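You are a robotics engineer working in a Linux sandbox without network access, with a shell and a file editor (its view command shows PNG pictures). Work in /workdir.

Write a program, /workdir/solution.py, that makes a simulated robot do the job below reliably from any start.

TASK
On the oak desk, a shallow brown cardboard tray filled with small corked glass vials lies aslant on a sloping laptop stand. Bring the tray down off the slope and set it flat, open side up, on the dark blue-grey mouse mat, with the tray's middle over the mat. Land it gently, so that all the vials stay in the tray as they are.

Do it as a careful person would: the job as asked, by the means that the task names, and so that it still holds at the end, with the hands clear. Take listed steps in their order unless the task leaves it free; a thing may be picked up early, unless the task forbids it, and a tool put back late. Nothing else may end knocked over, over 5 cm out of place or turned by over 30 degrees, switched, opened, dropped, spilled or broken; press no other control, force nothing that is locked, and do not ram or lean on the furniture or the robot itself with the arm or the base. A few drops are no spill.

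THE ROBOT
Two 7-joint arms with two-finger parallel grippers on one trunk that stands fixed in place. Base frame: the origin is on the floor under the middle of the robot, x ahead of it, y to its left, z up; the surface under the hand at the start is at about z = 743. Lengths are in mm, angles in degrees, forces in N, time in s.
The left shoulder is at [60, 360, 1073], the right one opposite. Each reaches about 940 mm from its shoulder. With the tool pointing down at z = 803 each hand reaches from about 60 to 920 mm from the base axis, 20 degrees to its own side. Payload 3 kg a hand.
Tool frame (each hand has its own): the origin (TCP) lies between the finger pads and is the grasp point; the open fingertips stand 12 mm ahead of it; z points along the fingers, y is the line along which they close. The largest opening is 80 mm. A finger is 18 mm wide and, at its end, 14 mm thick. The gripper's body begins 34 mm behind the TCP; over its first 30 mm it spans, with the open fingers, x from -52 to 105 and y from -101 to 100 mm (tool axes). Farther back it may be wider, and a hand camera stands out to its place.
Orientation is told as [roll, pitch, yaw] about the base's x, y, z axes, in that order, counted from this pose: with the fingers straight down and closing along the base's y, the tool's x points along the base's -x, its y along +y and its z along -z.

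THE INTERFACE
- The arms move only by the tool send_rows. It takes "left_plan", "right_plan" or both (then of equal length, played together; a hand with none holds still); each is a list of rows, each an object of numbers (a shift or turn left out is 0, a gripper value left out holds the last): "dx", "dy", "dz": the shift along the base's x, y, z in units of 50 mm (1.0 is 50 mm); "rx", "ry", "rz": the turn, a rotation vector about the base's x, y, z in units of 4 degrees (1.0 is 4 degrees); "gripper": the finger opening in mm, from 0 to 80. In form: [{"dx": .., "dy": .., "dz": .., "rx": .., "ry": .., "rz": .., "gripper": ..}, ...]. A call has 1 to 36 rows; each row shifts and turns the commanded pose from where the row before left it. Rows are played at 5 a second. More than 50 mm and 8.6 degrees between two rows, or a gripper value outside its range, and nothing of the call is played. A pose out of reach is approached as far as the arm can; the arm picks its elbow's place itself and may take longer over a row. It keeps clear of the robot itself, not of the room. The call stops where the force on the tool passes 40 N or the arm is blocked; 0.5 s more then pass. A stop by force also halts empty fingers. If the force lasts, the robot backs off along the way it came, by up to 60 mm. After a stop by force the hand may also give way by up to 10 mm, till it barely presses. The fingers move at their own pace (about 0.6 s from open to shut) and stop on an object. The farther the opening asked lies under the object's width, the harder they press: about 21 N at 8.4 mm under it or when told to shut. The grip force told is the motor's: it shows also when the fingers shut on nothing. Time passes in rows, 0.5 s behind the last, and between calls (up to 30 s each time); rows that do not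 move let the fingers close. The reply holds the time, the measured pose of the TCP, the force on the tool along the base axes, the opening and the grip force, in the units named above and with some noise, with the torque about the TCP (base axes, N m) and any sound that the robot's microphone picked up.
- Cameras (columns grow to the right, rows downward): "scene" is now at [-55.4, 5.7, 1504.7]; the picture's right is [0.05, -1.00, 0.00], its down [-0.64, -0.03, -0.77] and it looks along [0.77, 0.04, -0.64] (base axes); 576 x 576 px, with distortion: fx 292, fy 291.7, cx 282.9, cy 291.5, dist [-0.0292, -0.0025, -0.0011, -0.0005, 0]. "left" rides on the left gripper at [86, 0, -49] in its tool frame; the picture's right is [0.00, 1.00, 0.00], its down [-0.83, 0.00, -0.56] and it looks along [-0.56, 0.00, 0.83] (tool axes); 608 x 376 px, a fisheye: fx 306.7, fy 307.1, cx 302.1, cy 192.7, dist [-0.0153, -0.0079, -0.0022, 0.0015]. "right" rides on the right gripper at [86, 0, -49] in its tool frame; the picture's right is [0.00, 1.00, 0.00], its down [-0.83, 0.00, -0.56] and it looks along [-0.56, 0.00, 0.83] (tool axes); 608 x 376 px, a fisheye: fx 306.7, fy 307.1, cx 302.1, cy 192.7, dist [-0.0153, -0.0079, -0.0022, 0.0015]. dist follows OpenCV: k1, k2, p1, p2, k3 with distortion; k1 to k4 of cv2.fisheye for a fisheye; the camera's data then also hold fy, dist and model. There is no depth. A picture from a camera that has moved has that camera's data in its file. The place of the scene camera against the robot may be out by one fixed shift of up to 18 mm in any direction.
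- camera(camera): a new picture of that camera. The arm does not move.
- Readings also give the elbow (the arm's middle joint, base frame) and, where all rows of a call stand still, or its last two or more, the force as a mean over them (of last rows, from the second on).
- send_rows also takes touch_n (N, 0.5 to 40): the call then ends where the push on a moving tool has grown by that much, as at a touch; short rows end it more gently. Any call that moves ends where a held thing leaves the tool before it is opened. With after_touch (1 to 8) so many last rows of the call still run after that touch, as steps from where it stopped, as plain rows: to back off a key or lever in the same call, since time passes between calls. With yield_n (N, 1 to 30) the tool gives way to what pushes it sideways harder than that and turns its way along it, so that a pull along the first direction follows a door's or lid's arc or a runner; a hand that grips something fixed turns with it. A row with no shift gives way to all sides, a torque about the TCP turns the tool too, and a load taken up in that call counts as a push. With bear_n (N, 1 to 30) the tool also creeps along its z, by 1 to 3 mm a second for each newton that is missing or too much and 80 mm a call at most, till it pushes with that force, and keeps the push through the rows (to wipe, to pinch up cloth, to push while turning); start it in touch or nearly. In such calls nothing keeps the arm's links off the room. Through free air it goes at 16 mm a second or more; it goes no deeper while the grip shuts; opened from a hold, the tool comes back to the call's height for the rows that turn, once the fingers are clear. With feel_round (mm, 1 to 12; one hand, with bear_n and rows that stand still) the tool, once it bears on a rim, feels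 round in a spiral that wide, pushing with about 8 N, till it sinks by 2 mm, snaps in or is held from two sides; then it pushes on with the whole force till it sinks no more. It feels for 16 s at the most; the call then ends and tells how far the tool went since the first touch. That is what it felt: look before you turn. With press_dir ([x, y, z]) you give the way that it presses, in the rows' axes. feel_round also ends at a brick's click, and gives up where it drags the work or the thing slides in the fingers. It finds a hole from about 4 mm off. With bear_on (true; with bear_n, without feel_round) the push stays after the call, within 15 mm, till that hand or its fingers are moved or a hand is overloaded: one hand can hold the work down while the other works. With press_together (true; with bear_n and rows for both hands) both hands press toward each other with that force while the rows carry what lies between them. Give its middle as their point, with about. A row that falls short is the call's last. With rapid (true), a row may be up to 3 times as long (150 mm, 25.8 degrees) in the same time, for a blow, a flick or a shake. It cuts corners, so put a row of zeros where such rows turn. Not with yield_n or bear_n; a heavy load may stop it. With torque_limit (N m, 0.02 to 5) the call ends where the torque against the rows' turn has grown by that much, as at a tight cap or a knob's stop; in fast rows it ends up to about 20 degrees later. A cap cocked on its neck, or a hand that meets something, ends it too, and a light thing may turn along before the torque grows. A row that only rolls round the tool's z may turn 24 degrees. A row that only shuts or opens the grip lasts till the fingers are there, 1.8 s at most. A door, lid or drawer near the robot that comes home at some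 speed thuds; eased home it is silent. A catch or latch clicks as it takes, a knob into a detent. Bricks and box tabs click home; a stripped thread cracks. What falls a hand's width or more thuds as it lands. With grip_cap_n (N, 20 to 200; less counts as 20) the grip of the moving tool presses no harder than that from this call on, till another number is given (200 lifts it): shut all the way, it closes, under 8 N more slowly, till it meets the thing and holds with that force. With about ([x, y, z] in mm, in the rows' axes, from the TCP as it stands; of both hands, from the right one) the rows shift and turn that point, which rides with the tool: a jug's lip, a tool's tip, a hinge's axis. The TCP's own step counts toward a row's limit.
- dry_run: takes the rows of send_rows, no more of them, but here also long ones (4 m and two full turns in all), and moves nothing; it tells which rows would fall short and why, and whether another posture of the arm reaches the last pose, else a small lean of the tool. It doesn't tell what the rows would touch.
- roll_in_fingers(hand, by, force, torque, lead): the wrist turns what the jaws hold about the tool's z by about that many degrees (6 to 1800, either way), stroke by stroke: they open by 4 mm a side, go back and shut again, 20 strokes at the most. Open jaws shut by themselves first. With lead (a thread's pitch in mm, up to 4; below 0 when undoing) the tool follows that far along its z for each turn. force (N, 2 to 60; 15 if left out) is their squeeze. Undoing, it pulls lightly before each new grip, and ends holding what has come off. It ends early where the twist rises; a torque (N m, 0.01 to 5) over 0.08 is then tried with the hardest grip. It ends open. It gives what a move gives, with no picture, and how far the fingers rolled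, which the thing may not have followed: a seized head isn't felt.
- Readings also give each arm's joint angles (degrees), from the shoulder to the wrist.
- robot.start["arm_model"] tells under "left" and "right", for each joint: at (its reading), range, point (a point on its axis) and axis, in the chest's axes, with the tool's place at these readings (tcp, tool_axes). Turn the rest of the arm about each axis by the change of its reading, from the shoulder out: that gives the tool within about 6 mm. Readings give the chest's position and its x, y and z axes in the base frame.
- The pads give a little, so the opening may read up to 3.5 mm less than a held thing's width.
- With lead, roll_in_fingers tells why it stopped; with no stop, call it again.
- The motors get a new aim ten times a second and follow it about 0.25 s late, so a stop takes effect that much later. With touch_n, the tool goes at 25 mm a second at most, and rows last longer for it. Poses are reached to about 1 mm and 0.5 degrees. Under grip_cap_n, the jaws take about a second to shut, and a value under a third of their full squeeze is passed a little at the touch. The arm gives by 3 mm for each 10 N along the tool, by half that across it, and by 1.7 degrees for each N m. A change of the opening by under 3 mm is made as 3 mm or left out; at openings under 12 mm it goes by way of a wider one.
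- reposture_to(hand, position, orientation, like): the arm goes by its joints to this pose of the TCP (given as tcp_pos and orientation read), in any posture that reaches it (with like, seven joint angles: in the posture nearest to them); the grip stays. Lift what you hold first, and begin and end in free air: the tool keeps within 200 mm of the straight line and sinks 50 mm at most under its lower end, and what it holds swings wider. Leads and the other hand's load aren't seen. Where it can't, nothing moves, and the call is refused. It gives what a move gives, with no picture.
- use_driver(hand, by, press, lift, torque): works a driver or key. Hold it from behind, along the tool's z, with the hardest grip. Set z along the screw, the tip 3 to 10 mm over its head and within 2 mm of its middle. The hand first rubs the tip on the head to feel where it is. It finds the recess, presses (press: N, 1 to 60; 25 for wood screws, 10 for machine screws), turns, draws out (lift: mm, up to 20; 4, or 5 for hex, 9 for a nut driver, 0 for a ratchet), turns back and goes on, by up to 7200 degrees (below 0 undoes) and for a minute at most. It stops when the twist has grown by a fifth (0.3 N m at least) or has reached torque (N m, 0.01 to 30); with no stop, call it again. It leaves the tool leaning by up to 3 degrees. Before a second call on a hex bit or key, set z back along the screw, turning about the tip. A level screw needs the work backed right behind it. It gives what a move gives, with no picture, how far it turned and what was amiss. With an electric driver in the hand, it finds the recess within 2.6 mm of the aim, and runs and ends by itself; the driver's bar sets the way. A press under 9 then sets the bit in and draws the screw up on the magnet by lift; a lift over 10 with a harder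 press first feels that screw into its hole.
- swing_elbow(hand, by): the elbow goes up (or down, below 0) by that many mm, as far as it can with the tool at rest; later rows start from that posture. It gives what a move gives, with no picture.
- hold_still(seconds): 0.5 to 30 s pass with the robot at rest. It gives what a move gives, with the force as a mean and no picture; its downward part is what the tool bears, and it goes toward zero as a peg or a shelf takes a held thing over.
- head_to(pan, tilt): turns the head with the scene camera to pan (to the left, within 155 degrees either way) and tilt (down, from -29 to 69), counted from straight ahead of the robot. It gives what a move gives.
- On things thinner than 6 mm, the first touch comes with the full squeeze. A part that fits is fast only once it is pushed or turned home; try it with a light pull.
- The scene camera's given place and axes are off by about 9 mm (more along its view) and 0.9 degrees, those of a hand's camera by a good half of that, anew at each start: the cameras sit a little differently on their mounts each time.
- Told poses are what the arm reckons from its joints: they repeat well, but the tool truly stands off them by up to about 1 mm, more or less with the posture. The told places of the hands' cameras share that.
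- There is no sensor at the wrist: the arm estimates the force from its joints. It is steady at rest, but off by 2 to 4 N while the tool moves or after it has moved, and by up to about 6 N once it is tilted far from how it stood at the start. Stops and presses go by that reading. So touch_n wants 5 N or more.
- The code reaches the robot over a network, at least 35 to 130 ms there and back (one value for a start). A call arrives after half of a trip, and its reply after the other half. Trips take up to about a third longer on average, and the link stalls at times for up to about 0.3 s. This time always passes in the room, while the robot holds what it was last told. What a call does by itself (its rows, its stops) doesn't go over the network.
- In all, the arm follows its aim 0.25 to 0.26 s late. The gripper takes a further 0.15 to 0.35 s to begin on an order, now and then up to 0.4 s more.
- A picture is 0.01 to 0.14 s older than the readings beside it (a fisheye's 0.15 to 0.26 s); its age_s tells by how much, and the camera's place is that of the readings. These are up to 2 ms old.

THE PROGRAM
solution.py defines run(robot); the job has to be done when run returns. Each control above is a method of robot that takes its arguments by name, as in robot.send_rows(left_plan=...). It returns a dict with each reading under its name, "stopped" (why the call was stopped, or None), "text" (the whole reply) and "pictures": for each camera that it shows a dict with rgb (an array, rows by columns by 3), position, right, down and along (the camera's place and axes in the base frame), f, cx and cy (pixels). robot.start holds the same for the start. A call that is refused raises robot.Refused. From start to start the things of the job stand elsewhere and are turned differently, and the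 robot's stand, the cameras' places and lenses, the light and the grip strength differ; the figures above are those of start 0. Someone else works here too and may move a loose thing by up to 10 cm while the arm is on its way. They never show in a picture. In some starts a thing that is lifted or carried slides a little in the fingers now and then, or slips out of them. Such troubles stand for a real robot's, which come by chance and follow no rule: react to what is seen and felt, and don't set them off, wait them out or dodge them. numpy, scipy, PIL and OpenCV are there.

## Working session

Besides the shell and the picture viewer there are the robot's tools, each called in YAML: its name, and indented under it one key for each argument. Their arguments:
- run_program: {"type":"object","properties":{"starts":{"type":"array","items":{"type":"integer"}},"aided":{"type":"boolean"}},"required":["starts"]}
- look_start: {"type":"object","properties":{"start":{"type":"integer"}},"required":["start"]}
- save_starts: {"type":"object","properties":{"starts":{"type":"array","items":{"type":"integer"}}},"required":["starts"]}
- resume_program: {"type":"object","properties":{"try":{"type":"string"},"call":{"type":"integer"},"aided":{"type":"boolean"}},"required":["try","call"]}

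Start 0 reads:
t: 0.0
left_tcp_pos: [415.8, 331.1, 1065.1]
left_orientation: [0.0, 0.0, -0.2]
left_ft_force: [0.0, 0.0, 0.0]
left_wrist_torque: [0.0, 0.0, 0.0]
left_opening: 79.9
left_grasp_force: 0.1
left_joint angles: [3.1, -34.0, 1.5, 152.2, 1.0, 61.8, 3.7]
left_elbow: [-47.9, 364.0, 1380.9]
right_tcp_pos: [605.5, -142.9, 1006.2]
right_orientation: [0.0, 0.0, 0.0]
right_ft_force: [0.0, 0.0, 0.0]
right_wrist_torque: [0.0, 0.0, 0.0]
right_opening: 79.9
right_grasp_force: 0.1
right_joint angles: [16.1, 10.5, 5.8, 115.0, -1.3, 54.5, 22.6]
right_elbow: [190.0, -313.9, 1368.9]
chest position: [-0.0, 0.2, 1073.2]
chest axes: [[1.0, 0.0, 0.0], [0.0, 1.0, 0.0], [0.0, 0.0, 1.0]]
head pan, tilt: [3.0, 39.9]
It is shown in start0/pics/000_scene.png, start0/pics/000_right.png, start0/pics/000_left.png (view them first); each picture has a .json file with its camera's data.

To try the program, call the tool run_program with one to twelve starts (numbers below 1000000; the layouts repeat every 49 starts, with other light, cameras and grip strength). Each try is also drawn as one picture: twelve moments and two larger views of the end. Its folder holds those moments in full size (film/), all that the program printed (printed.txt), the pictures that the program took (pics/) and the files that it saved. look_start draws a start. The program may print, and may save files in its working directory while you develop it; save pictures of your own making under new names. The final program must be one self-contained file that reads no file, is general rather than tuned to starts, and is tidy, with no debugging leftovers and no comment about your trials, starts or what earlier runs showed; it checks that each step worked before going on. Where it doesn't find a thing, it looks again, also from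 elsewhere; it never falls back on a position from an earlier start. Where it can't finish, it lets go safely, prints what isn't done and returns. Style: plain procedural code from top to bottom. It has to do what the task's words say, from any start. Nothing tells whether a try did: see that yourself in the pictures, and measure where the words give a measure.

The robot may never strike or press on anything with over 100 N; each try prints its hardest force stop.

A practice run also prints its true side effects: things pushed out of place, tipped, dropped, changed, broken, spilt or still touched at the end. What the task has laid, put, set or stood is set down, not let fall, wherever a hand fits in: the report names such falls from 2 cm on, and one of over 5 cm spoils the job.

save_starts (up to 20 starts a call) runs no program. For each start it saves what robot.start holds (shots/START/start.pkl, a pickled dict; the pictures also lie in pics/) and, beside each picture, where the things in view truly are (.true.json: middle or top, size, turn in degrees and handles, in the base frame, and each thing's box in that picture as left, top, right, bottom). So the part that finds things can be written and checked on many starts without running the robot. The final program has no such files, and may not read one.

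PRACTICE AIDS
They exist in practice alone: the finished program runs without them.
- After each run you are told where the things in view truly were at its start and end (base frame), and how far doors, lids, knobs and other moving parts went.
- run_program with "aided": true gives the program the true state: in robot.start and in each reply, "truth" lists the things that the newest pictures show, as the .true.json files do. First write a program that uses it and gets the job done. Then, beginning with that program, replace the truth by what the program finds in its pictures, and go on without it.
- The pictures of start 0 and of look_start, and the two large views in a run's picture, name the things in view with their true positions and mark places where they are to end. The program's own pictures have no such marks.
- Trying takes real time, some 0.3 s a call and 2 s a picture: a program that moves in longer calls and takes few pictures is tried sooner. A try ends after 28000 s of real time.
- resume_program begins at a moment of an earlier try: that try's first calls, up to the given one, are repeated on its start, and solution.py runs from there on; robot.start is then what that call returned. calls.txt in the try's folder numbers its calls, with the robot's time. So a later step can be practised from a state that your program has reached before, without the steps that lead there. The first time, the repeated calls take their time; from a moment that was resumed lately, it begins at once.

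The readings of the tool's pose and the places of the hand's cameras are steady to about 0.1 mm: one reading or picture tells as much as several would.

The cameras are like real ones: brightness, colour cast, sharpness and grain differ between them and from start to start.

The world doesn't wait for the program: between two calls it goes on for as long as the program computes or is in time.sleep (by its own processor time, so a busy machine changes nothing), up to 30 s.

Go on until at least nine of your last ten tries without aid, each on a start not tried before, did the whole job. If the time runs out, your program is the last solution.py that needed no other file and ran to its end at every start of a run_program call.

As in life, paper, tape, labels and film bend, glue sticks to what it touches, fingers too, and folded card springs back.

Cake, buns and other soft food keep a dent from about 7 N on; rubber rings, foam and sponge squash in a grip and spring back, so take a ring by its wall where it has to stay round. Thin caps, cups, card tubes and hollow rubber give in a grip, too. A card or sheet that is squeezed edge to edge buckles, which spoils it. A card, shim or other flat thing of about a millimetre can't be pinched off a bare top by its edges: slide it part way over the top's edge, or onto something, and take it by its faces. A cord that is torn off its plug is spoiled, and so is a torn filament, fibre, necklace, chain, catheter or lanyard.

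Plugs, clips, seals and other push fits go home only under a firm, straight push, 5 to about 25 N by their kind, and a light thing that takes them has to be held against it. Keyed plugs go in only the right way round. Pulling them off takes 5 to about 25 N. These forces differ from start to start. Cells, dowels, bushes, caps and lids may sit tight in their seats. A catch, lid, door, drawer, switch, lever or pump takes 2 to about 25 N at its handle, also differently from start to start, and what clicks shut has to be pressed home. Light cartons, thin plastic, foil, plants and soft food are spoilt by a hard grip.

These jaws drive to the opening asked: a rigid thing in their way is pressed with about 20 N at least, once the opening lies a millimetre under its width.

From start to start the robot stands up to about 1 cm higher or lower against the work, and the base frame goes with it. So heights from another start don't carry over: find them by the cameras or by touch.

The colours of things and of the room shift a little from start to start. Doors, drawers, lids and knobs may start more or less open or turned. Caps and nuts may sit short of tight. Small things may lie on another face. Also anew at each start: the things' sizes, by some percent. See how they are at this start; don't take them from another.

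```bash
cd /workdir; ls -laR . | head -50; cat start0/pics/*.json; nproc; python3 -V
```

```text
.:
total 16
drwxr-xr-x  4 agent agent 4096 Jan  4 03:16 .
drwxr-xr-x 22 root  root  4096 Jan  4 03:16 ..
drwxr-xr-x  2 agent agent 4096 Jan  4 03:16 pics
drwxr-xr-x  3 agent agent 4096 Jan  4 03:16 start0

./pics:
total 8
drwxr-xr-x 2 agent agent 4096 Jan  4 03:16 .
drwxr-xr-x 4 agent agent 4096 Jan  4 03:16 ..

./start0:
total 12
drwxr-xr-x 3 agent agent 4096 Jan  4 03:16 .
drwxr-xr-x 4 agent agent 4096 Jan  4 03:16 ..
drwxr-xr-x 2 agent agent 4096 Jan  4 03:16 pics

./start0/pics:
total 1116
drwxr-xr-x 2 agent agent   4096 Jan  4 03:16 .
drwxr-xr-x 3 agent agent   4096 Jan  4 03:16 ..
-rw-r--r-- 1 agent agent    273 Jan  1  1970 000_left.json
-rw-r--r-- 1 agent agent 296066 Jan  1  1970 000_left.png
-rw-r--r-- 1 agent agent    273 Jan  1  1970 000_right.json
-rw-r--r-- 1 agent agent 303151 Jan  1  1970 000_right.png
-rw-r--r-- 1 agent agent    274 Jan  1  1970 000_scene.json
-rw-r--r-- 1 agent agent 513104 Jan  1  1970 000_scene.png
{"position": [330.3, 331.0, 1114.5], "right": [0.0044, 1.0, -0.0001], "down": [0.8271, -0.0036, 0.5621], "along": [0.5621, -0.0025, -0.8271], "f": 306.7, "cx": 302.1, "cy": 192.7, "fy": 307.1, "dist": [-0.0153, -0.0079, -0.0022, 0.0015], "model": "fisheye", "age_s": 0.208}{"position": [520.2, -142.1, 1055.4], "right": [0.0017, 1.0, 0.0005], "down": [0.8267, -0.0017, 0.5628], "along": [0.5628, -0.0006, -0.8267], "f": 306.7, "cx": 302.1, "cy": 192.7, "fy": 307.1, "dist": [-0.0153, -0.0079, -0.0022, 0.0015], "model": "fisheye", "age_s": 0.212}{"position": [-55.4, 5.7, 1504.7], "right": [0.0528, -0.9986, 0.0], "down": [-0.6406, -0.0339, -0.7671], "along": [0.766, 0.0405, -0.6415], "f": 292.0, "cx": 282.9, "cy": 291.5, "fy": 291.7, "dist": [-0.0292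, -0.0025, -0.0011, -0.0005, 0], "model": "radial", "age_s": 0.119}2
Python 3.13.15
```

View /workdir/start0/pics/000_scene.png

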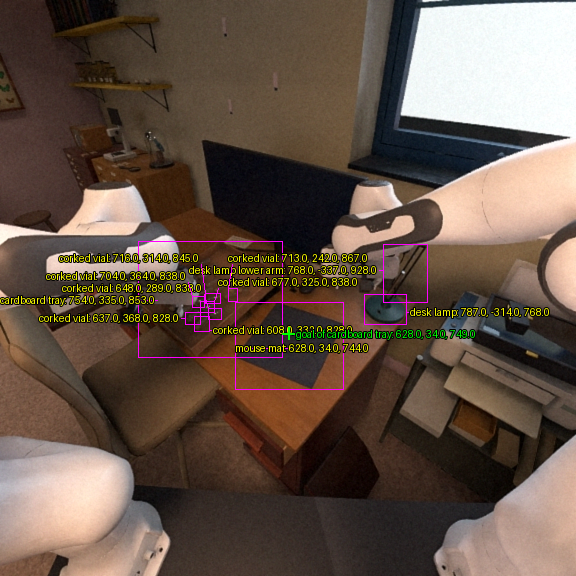

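View /workdir/start0/pics/000_right.png

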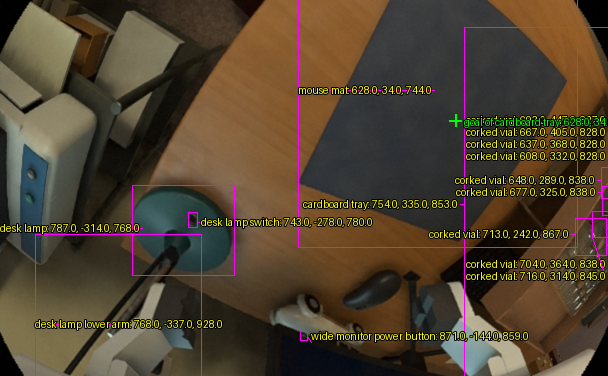

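View /workdir/start0/pics/000_left.png

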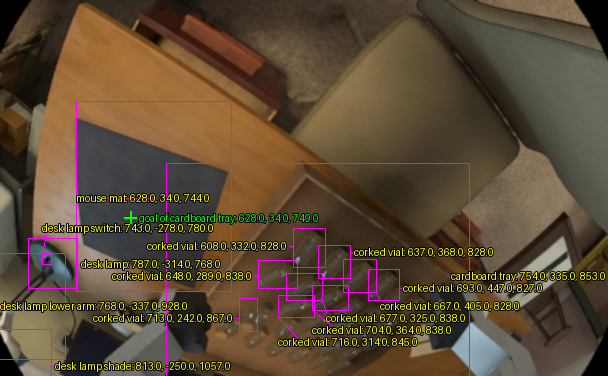

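save_starts:
  starts: [0,1,2,3,4,5,6,7,8,9,10,11,12,13,14,15,16,17,18,19]

```text
shots/0: start.pkl, pics/000_scene.true.json, pics/000_right.true.json, pics/000_left.true.json
shots/1: start.pkl, pics/000_scene.true.json, pics/000_right.true.json, pics/000_left.true.json
shots/2: start.pkl, pics/000_scene.true.json, pics/000_right.true.json, pics/000_left.true.json
shots/3: start.pkl, pics/000_scene.true.json, pics/000_right.true.json, pics/000_left.true.json
shots/4: start.pkl, pics/000_scene.true.json, pics/000_right.true.json, pics/000_left.true.json
shots/5: start.pkl, pics/000_scene.true.json, pics/000_right.true.json, pics/000_left.true.json
shots/6: start.pkl, pics/000_scene.true.json, pics/000_right.true.json, pics/000_left.true.json
shots/7: start.pkl, pics/000_scene.true.json, pics/000_right.true.json, pics/000_left.true.json
shots/8: start.pkl, pics/000_scene.true.json, pics/000_right.true.json, pics/000_left.true.json
shots/9: start.pkl, pics/000_scene.true.json, pics/000_right.true.json, pics/000_left.true.json
shots/10: start.pkl, pics/000_scene.true.json, pics/000_right.true.json, pics/000_left.true.json
shots/11: start.pkl, pics/000_scene.true.json, pics/000_right.true.json, pics/000_left.true.json
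shots/12: start.pkl, pics/000_scene.true.json, pics/000_right.true.json, pics/000_left.true.json
shots/13: start.pkl, pics/000_scene.true.json, pics/000_right.true.json, pics/000_left.true.json
shots/14: start.pkl, pics/000_scene.true.json, pics/000_right.true.json, pics/000_left.true.json
shots/15: start.pkl, pics/000_scene.true.json, pics/000_right.true.json, pics/000_left.true.json
shots/16: start.pkl, pics/000_scene.true.json, pics/000_right.true.json, pics/000_left.true.json
shots/17: start.pkl, pics/000_scene.true.json, pics/000_right.true.json, pics/000_left.true.json
shots/18: start.pkl, pics/000_scene.true.json, pics/000_right.true.json, pics/000_left.true.json
shots/19: start.pkl, pics/000_scene.true.json, pics/000_right.true.json, pics/000_left.true.json
```

```bash
cd /workdir; ls -R shots | head -30; cat shots/0/pics/*scene.true.json
```

```text
shots:
0
1
10
11
12
13
14
15
16
17
18
19
2
3
4
5
6
7
8
9

shots/0:
pics
start.pkl

shots/0/pics:
000_left.json
000_left.png
000_left.true.json
{"time_s": 0.0, "things": [{"name": "cardboard tray", "centre": [754.0, 335.0, 853.0], "size": [343.0, 401.0, 40.0], "yaw": -129.0, "tilt": 10, "foot_top_z": [798.0, 908.0], "box": [138, 241, 282, 357]}, {"name": "mouse mat", "centre": [628.0, 34.0, 744.0], "size": [270.0, 300.0, 3.0], "yaw": -113.0, "tilt": 0, "foot_top_z": [743.0, 746.0], "box": [235, 302, 343, 389]}, {"name": "desk lamp shade", "centre": [813.0, -250.0, 1057.0], "handles": [[815.0, -247.0, 1063.0]], "moves": "turns", "axis": [0.78, -0.63, 0.0], "pivot": [784.0, -318.0, 1168.0], "now": -0.0, "shut_open": [-10.0, 45.0]}, {"name": "desk lamp lower arm", "centre": [768.0, -337.0, 928.0], "handles": [[765.0, -341.0, 943.0]], "moves": "turns", "axis": [0.78, -0.63, 0.0], "pivot": [787.0, -314.0, 803.0], "now":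 -0.0, "shut_open": [-30.0, 20.0], "box": [383, 244, 427, 302]}, {"name": "desk lamp switch", "centre": [743.0, -278.0, 780.0], "handles": [[741.0, -277.0, 787.0]], "moves": "turns", "axis": [0.63, 0.78, 0.0], "pivot": [748.0, -282.0, 767.0], "now": -0.0, "shut_open": [0.0, 50.0]}, {"name": "wide monitor power button", "centre": [871.0, -144.0, 859.0], "handles": [[869.0, -142.0, 859.0]], "moves": "slides", "axis": [0.78, -0.63, 0.0], "now": -0.0, "shut_open": [0.0, 3.0]}, {"name": "corked vial", "centre": [608.0, 332.0, 828.0], "size": [24.0, 24.0, 50.0], "yaw": -128.0, "tilt": 100, "foot_top_z": [808.0, 847.0], "box": [194, 316, 209, 331]}, {"name": "corked vial", "centre": [637.0, 368.0, 828.0], "size": [24.0, 24.0, 50.0], "yaw": -128.0, "tilt": 100, "foot_top_z": [808.0, 848.0], "box": [185, 312, 200, 324]}, {"name": "corked vial", "centre": [648.0, 289.0, 838.0], "size": [24.0, 24.0, 50.0], "yaw": -154.0, "tilt": 99, "foot_top_z": [819.0, 857.0], "box": [208, 308, 221, 319]}, {"name": "corked vial", "centre": [677.0, 325.0, 838.0], "size": [24.0, 24.0, 50.0], "yaw": -154.0, "tilt": 99, "foot_top_z": [819.0, 857.0], "box": [200, 301, 214, 312]}, {"name": "corked vial", "centre": [667.0, 405.0, 828.0], "size": [24.0, 24.0, 50.0], "yaw": -133.0, "tilt": 100, "foot_top_z": [808.0, 847.0]}, {"name": "desk lamp", "centre": [787.0, -314.0, 768.0], "size": [150.0, 150.0, 50.0], "yaw": -129.0, "tilt": 0, "foot_top_z": [743.0, 793.0], "box": [364, 294, 406, 324]}, {"name": "corked vial", "centre": [713.0, 242.0, 867.0], "size": [24.0, 24.0, 50.0], "yaw": -129.0, "tilt": 10, "foot_top_z": [840.0, 893.0], "box": [228, 288, 237, 301]}, {"name": "corked vial", "centre": [704.0, 364.0, 838.0], "size": [24.0, 24.0, 50.0], "yaw": -155.0, "tilt": 99, "foot_top_z": [819.0, 857.0], "box":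 [192, 296, 204, 307]}, {"name": "corked vial", "centre": [716.0, 314.0, 845.0], "size": [24.0, 24.0, 50.0], "yaw": -164.0, "tilt": 99, "foot_top_z": [827.0, 863.0], "box": [205, 293, 220, 303]}, {"name": "corked vial", "centre": [693.0, 447.0, 827.0], "size": [24.0, 24.0, 50.0], "yaw": -131.0, "tilt": 100, "foot_top_z": [807.0, 846.0]}]}
```

```bash
cd /workdir; cat > ld.py <<'E'
import pickle, json, numpy as np
def load(s): return pickle.load(open(f'/workdir/shots/{s}/start.pkl','rb'))
def truth(s):
    out=[]
    for c in ['scene','left','right']:
        for t in json.load(open(f'/workdir/shots/{s}/pics/000_{c}.true.json'))['things']:
            if not any(o['name']==t['name'] and o['centre']==t['centre'] for o in out): out.append(t)
    return out
E
python3 -c "
from ld import *
d=load(0)
for k,v in d.items():
    if k!='pictures': print(k,v)
print({k:v for k,v in d['pictures']['scene'].items() if k!='rgb'})
for s in range(20):
    d=load(s); T=truth(s)
    print(s,d['left_tcp_pos'],d['right_tcp_pos'],d['head pan, tilt'] if 'head pan, tilt' in d else '')
    for t in T:
        if t['name'] in('cardboard tray','mouse mat'): print('    ',{k:v for k,v in t.items() if k!='box'})
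    print('    ',set(t['name'] for t in T), sum(t['name']=='corked vial' for t in T))
"
```

```text
stopped None
text t: 0.0
left_tcp_pos: [415.8, 331.1, 1065.1]
left_orientation: [0.0, 0.0, -0.2]
left_ft_force: [0.0, 0.0, 0.0]
left_wrist_torque: [0.0, 0.0, 0.0]
left_opening: 79.9
left_grasp_force: 0.1
left_joint angles: [3.1, -34.0, 1.5, 152.2, 1.0, 61.8, 3.7]
left_elbow: [-47.9, 364.0, 1380.9]
right_tcp_pos: [605.5, -142.9, 1006.2]
right_orientation: [0.0, 0.0, 0.0]
right_ft_force: [0.0, 0.0, 0.0]
right_wrist_torque: [0.0, 0.0, 0.0]
right_opening: 79.9
right_grasp_force: 0.1
right_joint angles: [16.1, 10.5, 5.8, 115.0, -1.3, 54.5, 22.6]
right_elbow: [190.0, -313.9, 1368.9]
chest position: [-0.0, 0.2, 1073.2]
chest axes: [[1.0, 0.0, 0.0], [0.0, 1.0, 0.0], [0.0, 0.0, 1.0]]
head pan, tilt: [3.0, 39.9]
t 0.0
left_tcp_pos [415.8, 331.1, 1065.1]
left_orientation [0.0, 0.0, -0.2]
left_ft_force [0.0, 0.0, 0.0]
left_wrist_torque [0.0, 0.0, 0.0]
left_opening 79.9
left_grasp_force 0.1
left_joint angles [3.1, -34.0, 1.5, 152.2, 1.0, 61.8, 3.7]
left_elbow [-47.9, 364.0, 1380.9]
right_tcp_pos [605.5, -142.9, 1006.2]
right_orientation [0.0, 0.0, 0.0]
right_ft_force [0.0, 0.0, 0.0]
right_wrist_torque [0.0, 0.0, 0.0]
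right_opening 79.9
right_grasp_force 0.1
right_joint angles [16.1, 10.5, 5.8, 115.0, -1.3, 54.5, 22.6]
right_elbow [190.0, -313.9, 1368.9]
chest position [-0.0, 0.2, 1073.2]
chest axes [[1.0, 0.0, 0.0], [0.0, 1.0, 0.0], [0.0, 0.0, 1.0]]
head pan, tilt [3.0, 39.9]
arm_model {'left': {'at': [3.06, -34.04, 1.47, 152.23, 0.95, 61.82, 3.65], 'range': [[-164.0, 164.0], [-99.0, 99.0], [-164.0, 164.0], [6.0, 174.0], [-164.0, 164.0], [-33.0, 179.0], [-209.0, 119.0]], 'point': [[60.0, 360.0, 0.0], [60.0, 360.0, 0.0], [-116.6, 369.4, 261.9], [-48.5, 363.7, 308.0], [328.0, 337.1, 199.3], [328.0, 337.1, 199.3], [415.7, 331.2, 92.2]], 'axis': [[0.0, 0.0, -1.0], [0.0534, 0.9986, 0.0], [0.5589, -0.0299, -0.8287], [0.0746, 0.9971, 0.0143], [-0.8793, 0.059, 0.4726], [0.0668, 0.9978, -0.0003], [0.0005, 0.0003, 1.0]], 'slides': [False, False, False, False, False, False, False], 'tcp': [415.7, 331.1, -7.8], 'tool_axes': [[-1.0, 0.0031, 0.0005], [0.0031, 1.0, -0.0003], [-0.0005, -0.0003, -1.0]]}, 'right': {'at': [16.1, 10.49, 5.82, 115.0, -1.29, 54.54, 22.6], 'range': [[-164.0, 164.0], [-99.0, 99.0], [-164.0, 164.0], [6.0, 174.0], [-164.0, 164.0], [-33.0, 179.0], [-209.0, 119.0]], 'point': [[60.0, -360.0, 0.0], [60.0, -360.0, 0.0], [115.3, -344.0, 310.7], [190.5, -313.6, 295.8], [524.3, -176.9, 140.4], [524.3, -176.9, 140.4], [605.6, -143.1, 33.4]], 'axis': [[0.0, 0.0, 1.0], [-0.2773, 0.9608, 0.0], [0.1749, 0.0505, 0.9833], [-0.3717, 0.9282, 0.0185], [0.7524, 0.3129, -0.5797], [-0.3839, 0.9234, 0.0001], [0.0004, 0.0003, -1.0]], 'slides': [False, False, False, False, False, False, False], 'tcp': [605.6, -143.0, -66.6], 'tool_axes': [[-1.0, 0.0004, -0.0004], [0.0004, 1.0, 0.0003], [0.0004, 0.0003, -1.0]]}}
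{'position': array([ -55.4,    5.7, 1504.7]), 'right': array([ 0.0528, -0.9986,  0.    ]), 'down': array([-0.6406, -0.0339, -0.7671]), 'along': array([ 0.766 ,  0.0405, -0.6415]), 'f': 292.0, 'cx': 282.9, 'cy': 291.5, 'fy': 291.7, 'dist': array([-0.0292, -0.0025, -0.0011, -0.0005,  0.    ]), 'model': 'radial', 'age_s': 0.119}
0 [415.8, 331.1, 1065.1] [605.5, -142.9, 1006.2] [3.0, 39.9]
     {'name': 'cardboard tray', 'centre': [754.0, 335.0, 853.0], 'size': [343.0, 401.0, 40.0], 'yaw': -129.0, 'tilt': 10, 'foot_top_z': [798.0, 908.0]}
     {'name': 'mouse mat', 'centre': [628.0, 34.0, 744.0], 'size': [270.0, 300.0, 3.0], 'yaw': -113.0, 'tilt': 0, 'foot_top_z': [743.0, 746.0]}
     {'desk lamp shade', 'desk lamp lower arm', 'desk lamp', 'desk lamp switch', 'mouse mat', 'cardboard tray', 'corked vial', 'wide monitor power button'} 9
1 [494.5, 345.9, 1095.3] [498.4, -176.7, 1066.2] [7.0, 54.9]
     {'name': 'cardboard tray', 'centre': [732.0, 203.0, 859.0], 'size': [344.0, 403.0, 41.0], 'yaw': -134.0, 'tilt': 10, 'foot_top_z': [803.0, 914.0]}
     {'name': 'mouse mat', 'centre': [505.0, -47.0, 749.0], 'size': [270.0, 300.0, 3.0], 'yaw': 15.0, 'tilt': 0, 'foot_top_z': [748.0, 751.0]}
     {'desk lamp shade', 'desk lamp lower arm', 'mouse mat', 'cardboard tray', 'corked vial', 'desk lamp upper arm'} 11
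2 [498.6, 333.6, 1086.4] [406.3, -59.2, 1093.5] [4.7, 48.9]
     {'name': 'cardboard tray', 'centre': [716.0, 287.0, 850.0], 'size': [350.0, 425.0, 41.0], 'yaw': -129.0, 'tilt': 10, 'foot_top_z': [792.0, 908.0]}
     {'name': 'mouse mat', 'centre': [481.0, 5.0, 741.0], 'size': [270.0, 300.0, 3.0], 'yaw': -66.0, 'tilt': 0, 'foot_top_z': [739.0, 742.0]}
     {'mouse mat', 'cardboard tray', 'corked vial'} 14
3 [446.9, 505.8, 1076.3] [569.4, 6.6, 1042.3] [9.7, 50.3]
     {'name': 'cardboard tray', 'centre': [888.0, 381.0, 861.0], 'size': [345.0, 436.0, 41.0], 'yaw': -136.0, 'tilt': 10, 'foot_top_z': [802.0, 920.0]}
     {'name': 'mouse mat', 'centre': [621.0, 179.0, 752.0], 'size': [270.0, 300.0, 3.0], 'yaw': -146.0, 'tilt': 0, 'foot_top_z': [750.0, 753.0]}
     {'desk lamp shade', 'desk lamp lower arm', 'desk lamp switch', 'mouse mat', 'cardboard tray', 'corked vial', 'wide monitor power button'} 7
4 [588.7, 336.5, 1052.5] [613.9, -203.5, 1060.8] [2.4, 55.5]
     {'name': 'cardboard tray', 'centre': [814.0, 194.0, 858.0], 'size': [306.0, 397.0, 40.0], 'yaw': -141.0, 'tilt': 10, 'foot_top_z': [803.0, 913.0]}
     {'name': 'mouse mat', 'centre': [499.0, -35.0, 749.0], 'size': [270.0, 300.0, 3.0], 'yaw': 171.0, 'tilt': 0, 'foot_top_z': [748.0, 751.0]}
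     {'desk lamp shade', 'desk lamp lower arm', 'mouse mat', 'cardboard tray', 'corked vial', 'wide monitor power button', 'desk lamp upper arm'} 10
5 [540.7, 406.1, 1083.2] [538.4, -31.3, 1028.9] [2.7, 49.2]
     {'name': 'cardboard tray', 'centre': [874.0, 408.0, 864.0], 'size': [310.0, 453.0, 40.0], 'yaw': -134.0, 'tilt': 10, 'foot_top_z': [804.0, 924.0]}
     {'name': 'mouse mat', 'centre': [645.0, 55.0, 755.0], 'size': [270.0, 300.0, 3.0], 'yaw': -37.0, 'tilt': 0, 'foot_top_z': [754.0, 757.0]}
     {'desk lamp shade', 'desk lamp lower arm', 'desk lamp switch', 'mouse mat', 'cardboard tray', 'corked vial'} 11
6 [407.0, 53.8, 1077.9] [423.7, -474.8, 1110.6] [-12.6, 49.4]
     {'name': 'cardboard tray', 'centre': [976.0, -262.0, 863.0], 'size': [339.0, 400.0, 40.0], 'yaw': -174.0, 'tilt': 10, 'foot_top_z': [808.0, 918.0]}
     {'name': 'mouse mat', 'centre': [540.0, -297.0, 754.0], 'size': [270.0, 300.0, 3.0], 'yaw': -91.0, 'tilt': 0, 'foot_top_z': [753.0, 756.0]}
     {'desk lamp shade', 'desk lamp lower arm', 'desk lamp', 'desk lamp switch', 'mouse mat', 'cardboard tray', 'inkjet printer power button', 'wide monitor power button', 'desk lamp upper arm'} 0
7 [548.5, 17.1, 1084.8] [398.8, -354.4, 1070.8] [-26.2, 43.1]
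     {'name': 'cardboard tray', 'centre': [942.0, -251.0, 856.0], 'size': [356.0, 426.0, 41.0], 'yaw': -174.0, 'tilt': 10, 'foot_top_z': [798.0, 913.0]}
     {'name': 'mouse mat', 'centre': [520.0, -303.0, 747.0], 'size': [270.0, 300.0, 3.0], 'yaw': -11.0, 'tilt': 0, 'foot_top_z': [745.0, 748.0]}
     {'desk lamp shade', 'desk lamp lower arm', 'desk lamp switch', 'mouse mat', 'cardboard tray', 'corked vial'} 2
8 [494.4, 333.7, 1047.7] [406.8, -54.0, 1080.7] [-0.2, 47.7]
     {'name': 'cardboard tray', 'centre': [766.0, 302.0, 861.0], 'size': [355.0, 398.0, 43.0], 'yaw': -132.0, 'tilt': 10, 'foot_top_z': [804.0, 917.0]}
     {'name': 'mouse mat', 'centre': [519.0, -20.0, 751.0], 'size': [270.0, 300.0, 3.0], 'yaw': 163.0, 'tilt': 0, 'foot_top_z': [749.0, 752.0]}
     {'mouse mat', 'cardboard tray', 'corked vial'} 14
9 [488.3, 481.2, 1015.6] [481.0, -61.3, 1029.8] [8.5, 49.1]
     {'name': 'cardboard tray', 'centre': [692.0, 295.0, 851.0], 'size': [353.0, 427.0, 42.0], 'yaw': -129.0, 'tilt': 10, 'foot_top_z': [793.0, 910.0]}
     {'name': 'mouse mat', 'centre': [432.0, 28.0, 741.0], 'size': [270.0, 300.0, 3.0], 'yaw': 129.0, 'tilt': 0, 'foot_top_z': [740.0, 743.0]}
     {'mouse mat', 'cardboard tray', 'corked vial'} 14
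10 [587.7, 275.4, 1047.9] [543.1, -258.6, 1072.3] [-5.6, 41.0]
     {'name': 'cardboard tray', 'centre': [728.0, 169.0, 852.0], 'size': [327.0, 449.0, 37.0], 'yaw': -94.0, 'tilt': 10, 'foot_top_z': [794.0, 910.0]}
     {'name': 'mouse mat', 'centre': [753.0, -184.0, 744.0], 'size': [270.0, 300.0, 3.0], 'yaw': 3.0, 'tilt': 0, 'foot_top_z': [743.0, 746.0]}
     {'mouse mat', 'cardboard tray', 'corked vial'} 14
11 [532.8, 336.8, 1092.5] [604.7, -31.4, 1074.1] [15.2, 44.1]
     {'name': 'cardboard tray', 'centre': [905.0, 390.0, 857.0], 'size': [345.0, 407.0, 42.0], 'yaw': -136.0, 'tilt': 10, 'foot_top_z': [800.0, 913.0]}
     {'name': 'mouse mat', 'centre': [753.0, 55.0, 747.0], 'size': [270.0, 300.0, 3.0], 'yaw': -46.0, 'tilt': 0, 'foot_top_z': [746.0, 749.0]}
     {'desk lamp shade', 'desk lamp lower arm', 'desk lamp switch', 'mouse mat', 'cardboard tray', 'corked vial', 'desk lamp upper arm'} 10
12 [484.9, 16.5, 1089.4] [462.4, -381.0, 1100.6] [-9.7, 52.4]
     {'name': 'cardboard tray', 'centre': [924.0, -251.0, 856.0], 'size': [348.0, 402.0, 41.0], 'yaw': -174.0, 'tilt': 10, 'foot_top_z': [800.0, 911.0]}
     {'name': 'mouse mat', 'centre': [552.0, -261.0, 746.0], 'size': [270.0, 300.0, 3.0], 'yaw': -41.0, 'tilt': 0, 'foot_top_z': [745.0, 748.0]}
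     {'desk lamp shade', 'desk lamp lower arm', 'desk lamp switch', 'mouse mat', 'cardboard tray', 'corked vial', 'wide monitor power button', 'desk lamp upper arm'} 4
13 [596.7, 282.4, 1036.5] [510.0, -164.3, 1100.2] [-11.5, 48.5]
     {'name': 'cardboard tray', 'centre': [774.0, 175.0, 854.0], 'size': [315.0, 402.0, 41.0], 'yaw': -141.0, 'tilt': 10, 'foot_top_z': [799.0, 910.0]}
     {'name': 'mouse mat', 'centre': [512.0, -121.0, 745.0], 'size': [270.0, 300.0, 3.0], 'yaw': 53.0, 'tilt': 0, 'foot_top_z': [744.0, 747.0]}
     {'mouse mat', 'cardboard tray', 'corked vial'} 14
14 [409.1, 34.7, 1096.5] [499.9, -413.4, 1010.9] [-17.4, 39.7]
     {'name': 'cardboard tray', 'centre': [960.0, -293.0, 849.0], 'size': [310.0, 432.0, 41.0], 'yaw': -175.0, 'tilt': 10, 'foot_top_z': [791.0, 908.0]}
     {'name': 'mouse mat', 'centre': [545.0, -293.0, 740.0], 'size': [270.0, 300.0, 3.0], 'yaw': 114.0, 'tilt': 0, 'foot_top_z': [738.0, 741.0]}
     {'desk lamp shade', 'desk lamp lower arm', 'desk lamp', 'desk lamp switch', 'mouse mat', 'cardboard tray', 'corked vial', 'wide monitor power button', 'desk lamp upper arm'} 7
15 [515.8, 391.2, 1110.0] [482.6, -49.9, 1033.5] [13.1, 45.1]
     {'name': 'cardboard tray', 'centre': [874.0, 374.0, 857.0], 'size': [318.0, 421.0, 40.0], 'yaw': -136.0, 'tilt': 10, 'foot_top_z': [800.0, 914.0]}
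     {'name': 'mouse mat', 'centre': [637.0, 144.0, 748.0], 'size': [270.0, 300.0, 3.0], 'yaw': -117.0, 'tilt': 0, 'foot_top_z': [746.0, 749.0]}
     {'desk lamp shade', 'desk lamp lower arm', 'desk lamp switch', 'mouse mat', 'cardboard tray', 'corked vial', 'desk lamp upper arm'} 10
16 [462.7, 341.2, 1030.1] [405.0, -66.6, 1093.3] [6.6, 52.8]
     {'name': 'cardboard tray', 'centre': [759.0, 242.0, 858.0], 'size': [342.0, 431.0, 40.0], 'yaw': -134.0, 'tilt': 10, 'foot_top_z': [801.0, 916.0]}
     {'name': 'mouse mat', 'centre': [474.0, -32.0, 750.0], 'size': [270.0, 300.0, 3.0], 'yaw': -147.0, 'tilt': 0, 'foot_top_z': [748.0, 751.0]}
     {'mouse mat', 'cardboard tray', 'laptop stand', 'corked vial'} 13
17 [489.0, 374.9, 1051.0] [602.0, -182.5, 1004.4] [1.8, 38.8]
     {'name': 'cardboard tray', 'centre': [889.0, 330.0, 848.0], 'size': [336.0, 407.0, 38.0], 'yaw': -138.0, 'tilt': 10, 'foot_top_z': [793.0, 903.0]}
     {'name': 'mouse mat', 'centre': [637.0, -16.0, 740.0], 'size': [270.0, 300.0, 3.0], 'yaw': -62.0, 'tilt': 0, 'foot_top_z': [739.0, 742.0]}
     {'desk lamp shade', 'desk lamp lower arm', 'desk lamp', 'desk lamp switch', 'mouse mat', 'inkjet printer print button', 'cardboard tray', 'corked vial', 'inkjet printer power button', 'wide monitor power button'} 7
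18 [447.7, 289.5, 1058.1] [532.4, -127.6, 1027.7] [-2.7, 55.5]
     {'name': 'cardboard tray', 'centre': [720.0, 310.0, 849.0], 'size': [318.0, 416.0, 40.0], 'yaw': -129.0, 'tilt': 10, 'foot_top_z': [792.0, 905.0]}
     {'name': 'mouse mat', 'centre': [455.0, 3.0, 740.0], 'size': [270.0, 300.0, 3.0], 'yaw': 152.0, 'tilt': 0, 'foot_top_z': [738.0, 741.0]}
     {'desk lamp shade', 'desk lamp lower arm', 'mouse mat', 'cardboard tray', 'corked vial', 'desk lamp upper arm'} 11
19 [501.5, 168.6, 1112.5] [618.6, -203.7, 1102.8] [-9.9, 56.9]
     {'name': 'cardboard tray', 'centre': [756.0, 125.0, 861.0], 'size': [334.0, 401.0, 37.0], 'yaw': -142.0, 'tilt': 10, 'foot_top_z': [807.0, 915.0]}
     {'name': 'mouse mat', 'centre': [412.0, -101.0, 753.0], 'size': [270.0, 300.0, 3.0], 'yaw': 9.0, 'tilt': 0, 'foot_top_z': [752.0, 755.0]}
     {'desk lamp shade', 'mouse mat', 'cardboard tray', 'corked vial', 'wide monitor power button', 'desk lamp upper arm'} 11
```

```bash
cd /workdir; python3 -c "
from ld import *
from PIL import Image
for a in (0,6,12):
  W=Image.new('RGB',(576*3,576*2))
  for i in range(6):
    W.paste(Image.fromarray(load(a+i)['pictures']['scene']['rgb']),(576*(i%3),576*(i//3)))
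  W.save(f'/tmp/m{a}.png')
d=load(0)
Image.fromarray(d['pictures']['left']['rgb']).resize((1520,940),Image.LANCZOS).save('/tmp/l.png')
Image.fromarray(d['pictures']['scene']['rgb']).crop((100,150,420,450)).resize((1280,1200),Image.LANCZOS).save('/tmp/s.png')
"
```

```text
(no output)
```

View /tmp/m0.png

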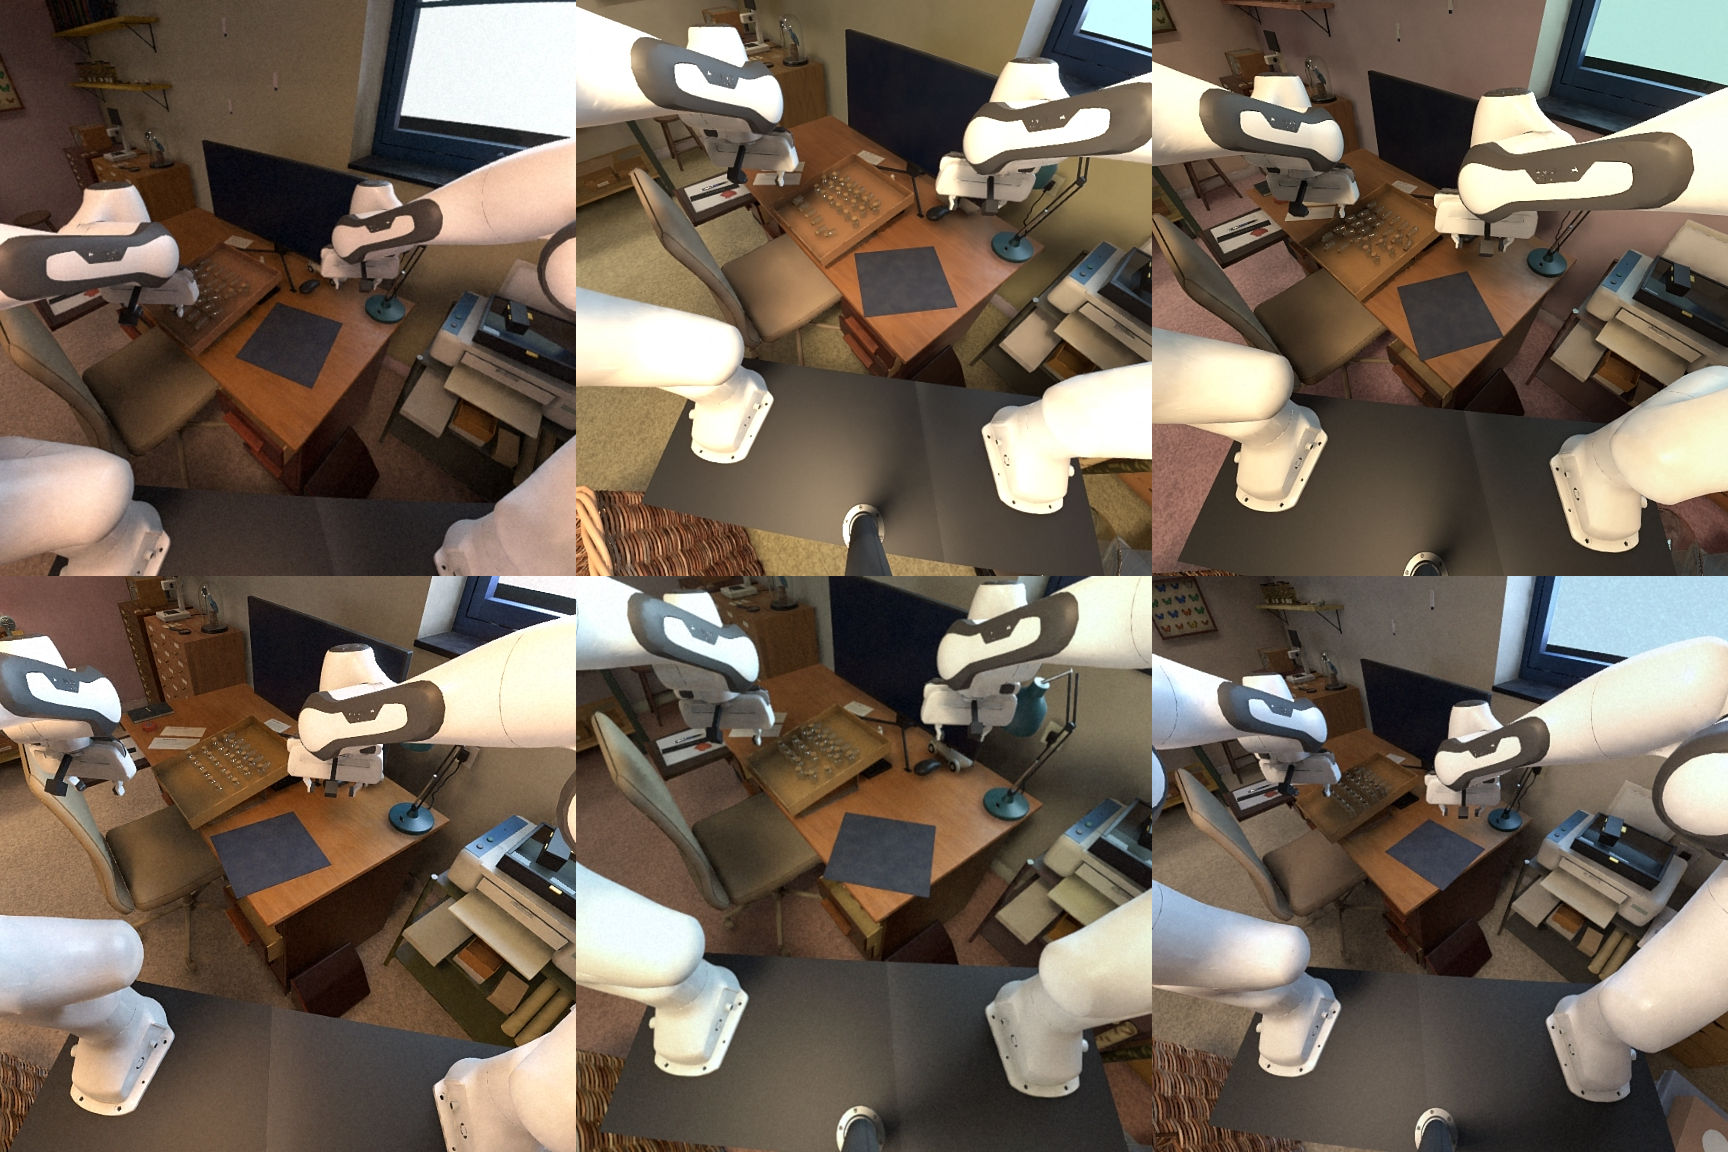

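View /tmp/l.png

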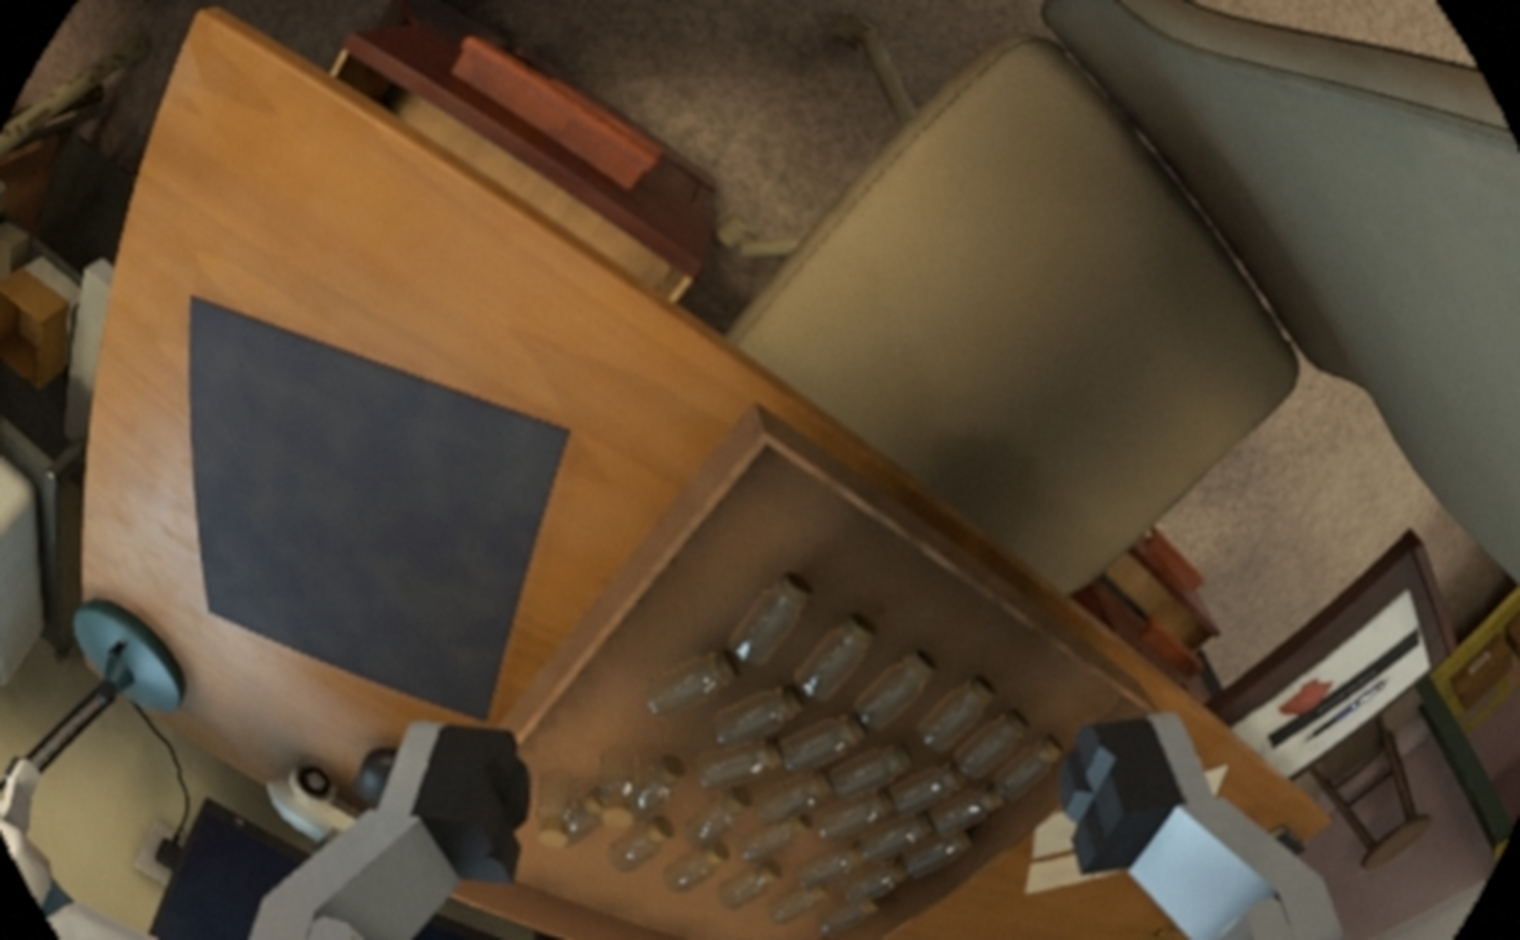

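View /tmp/s.png

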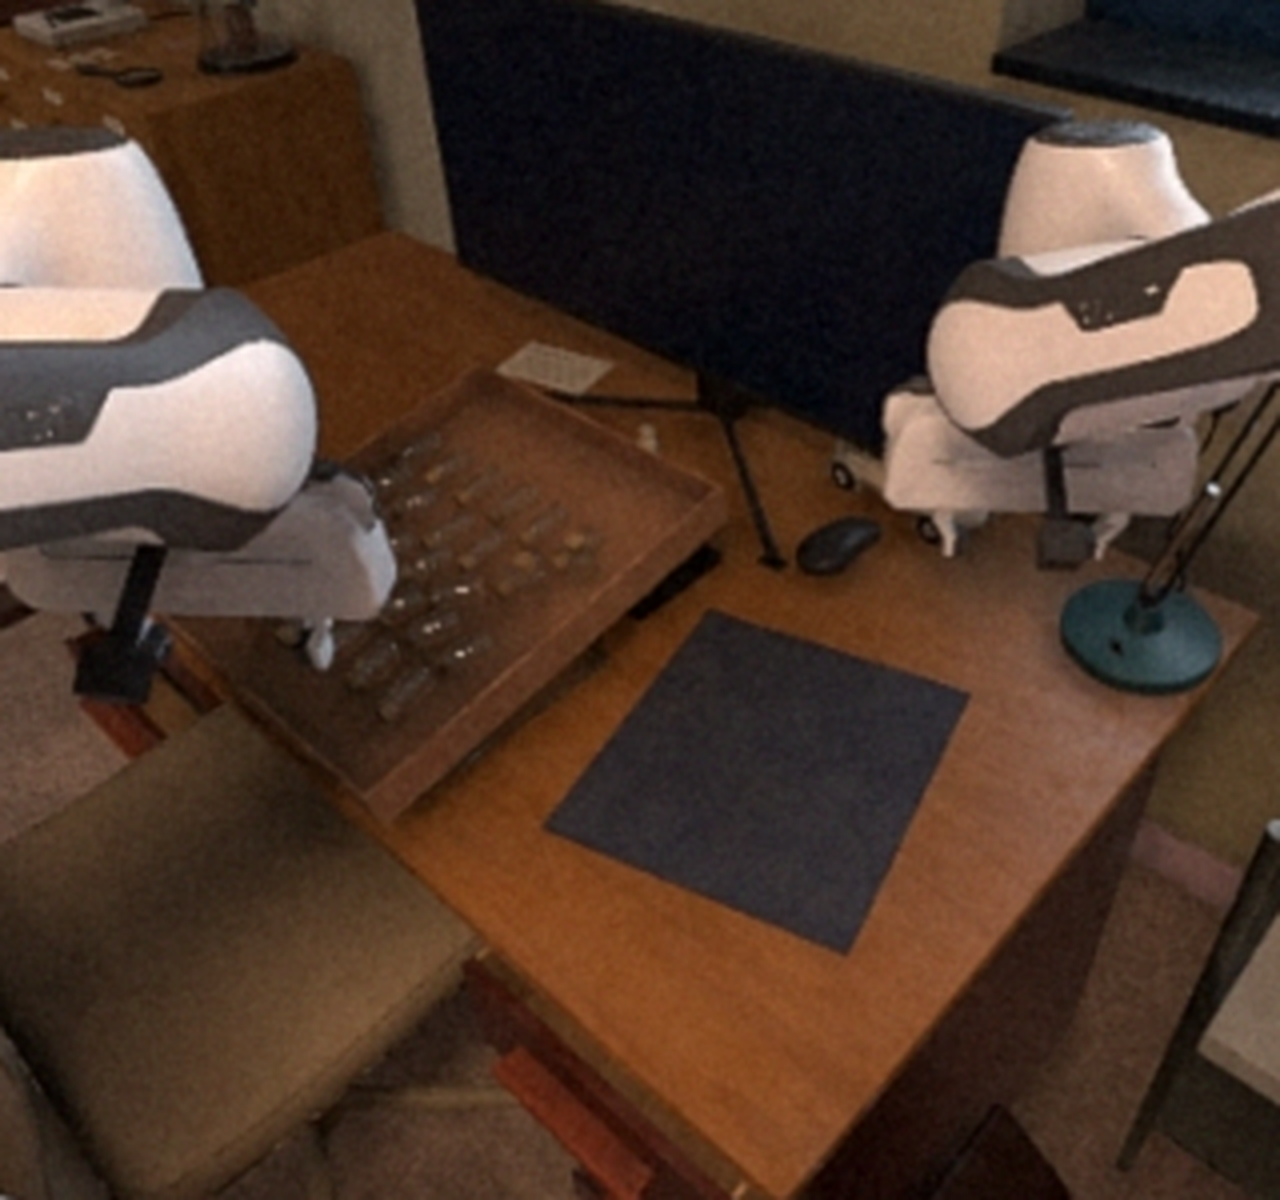

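save_starts:
  starts: [20,21,22,23,24,25,26,27,28,29,30,31,32,33,34,35,36,37,38,39]

```text
shots/20: start.pkl, pics/000_scene.true.json, pics/000_right.true.json, pics/000_left.true.json
shots/21: start.pkl, pics/000_scene.true.json, pics/000_right.true.json, pics/000_left.true.json
shots/22: start.pkl, pics/000_scene.true.json, pics/000_right.true.json, pics/000_left.true.json
shots/23: start.pkl, pics/000_scene.true.json, pics/000_right.true.json, pics/000_left.true.json
shots/24: start.pkl, pics/000_scene.true.json, pics/000_right.true.json, pics/000_left.true.json
shots/25: start.pkl, pics/000_scene.true.json, pics/000_right.true.json, pics/000_left.true.json
shots/26: start.pkl, pics/000_scene.true.json, pics/000_right.true.json, pics/000_left.true.json
shots/27: start.pkl, pics/000_scene.true.json, pics/000_right.true.json, pics/000_left.true.json
shots/28: start.pkl, pics/000_scene.true.json, pics/000_right.true.json, pics/000_left.true.json
shots/29: start.pkl, pics/000_scene.true.json, pics/000_right.true.json, pics/000_left.true.json
shots/30: start.pkl, pics/000_scene.true.json, pics/000_right.true.json, pics/000_left.true.json
shots/31: start.pkl, pics/000_scene.true.json, pics/000_right.true.json, pics/000_left.true.json
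shots/32: start.pkl, pics/000_scene.true.json, pics/000_right.true.json, pics/000_left.true.json
shots/33: start.pkl, pics/000_scene.true.json, pics/000_right.true.json, pics/000_left.true.json
shots/34: start.pkl, pics/000_scene.true.json, pics/000_right.true.json, pics/000_left.true.json
shots/35: start.pkl, pics/000_scene.true.json, pics/000_right.true.json, pics/000_left.true.json
shots/36: start.pkl, pics/000_scene.true.json, pics/000_right.true.json, pics/000_left.true.json
shots/37: start.pkl, pics/000_scene.true.json, pics/000_right.true.json, pics/000_left.true.json
shots/38: start.pkl, pics/000_scene.true.json, pics/000_right.true.json, pics/000_left.true.json
shots/39: start.pkl, pics/000_scene.true.json, pics/000_right.true.json, pics/000_left.true.json
```

save_starts:
  starts: [40,41,42,43,44,45,46,47,48,49,50,51,55,56,59,98]

```text
shots/40: start.pkl, pics/000_scene.true.json, pics/000_right.true.json, pics/000_left.true.json
shots/41: start.pkl, pics/000_scene.true.json, pics/000_right.true.json, pics/000_left.true.json
shots/42: start.pkl, pics/000_scene.true.json, pics/000_right.true.json, pics/000_left.true.json
shots/43: start.pkl, pics/000_scene.true.json, pics/000_right.true.json, pics/000_left.true.json
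shots/44: start.pkl, pics/000_scene.true.json, pics/000_right.true.json, pics/000_left.true.json
shots/45: start.pkl, pics/000_scene.true.json, pics/000_right.true.json, pics/000_left.true.json
shots/46: start.pkl, pics/000_scene.true.json, pics/000_right.true.json, pics/000_left.true.json
shots/47: start.pkl, pics/000_scene.true.json, pics/000_right.true.json, pics/000_left.true.json
shots/48: start.pkl, pics/000_scene.true.json, pics/000_right.true.json, pics/000_left.true.json
shots/49: start.pkl, pics/000_scene.true.json, pics/000_right.true.json, pics/000_left.true.json
shots/50: start.pkl, pics/000_scene.true.json, pics/000_right.true.json, pics/000_left.true.json
shots/51: start.pkl, pics/000_scene.true.json, pics/000_right.true.json, pics/000_left.true.json
shots/55: start.pkl, pics/000_scene.true.json, pics/000_right.true.json, pics/000_left.true.json
shots/56: start.pkl, pics/000_scene.true.json, pics/000_right.true.json, pics/000_left.true.json
shots/59: start.pkl, pics/000_scene.true.json, pics/000_right.true.json, pics/000_left.true.json
shots/98: start.pkl, pics/000_scene.true.json, pics/000_right.true.json, pics/000_left.true.json
```

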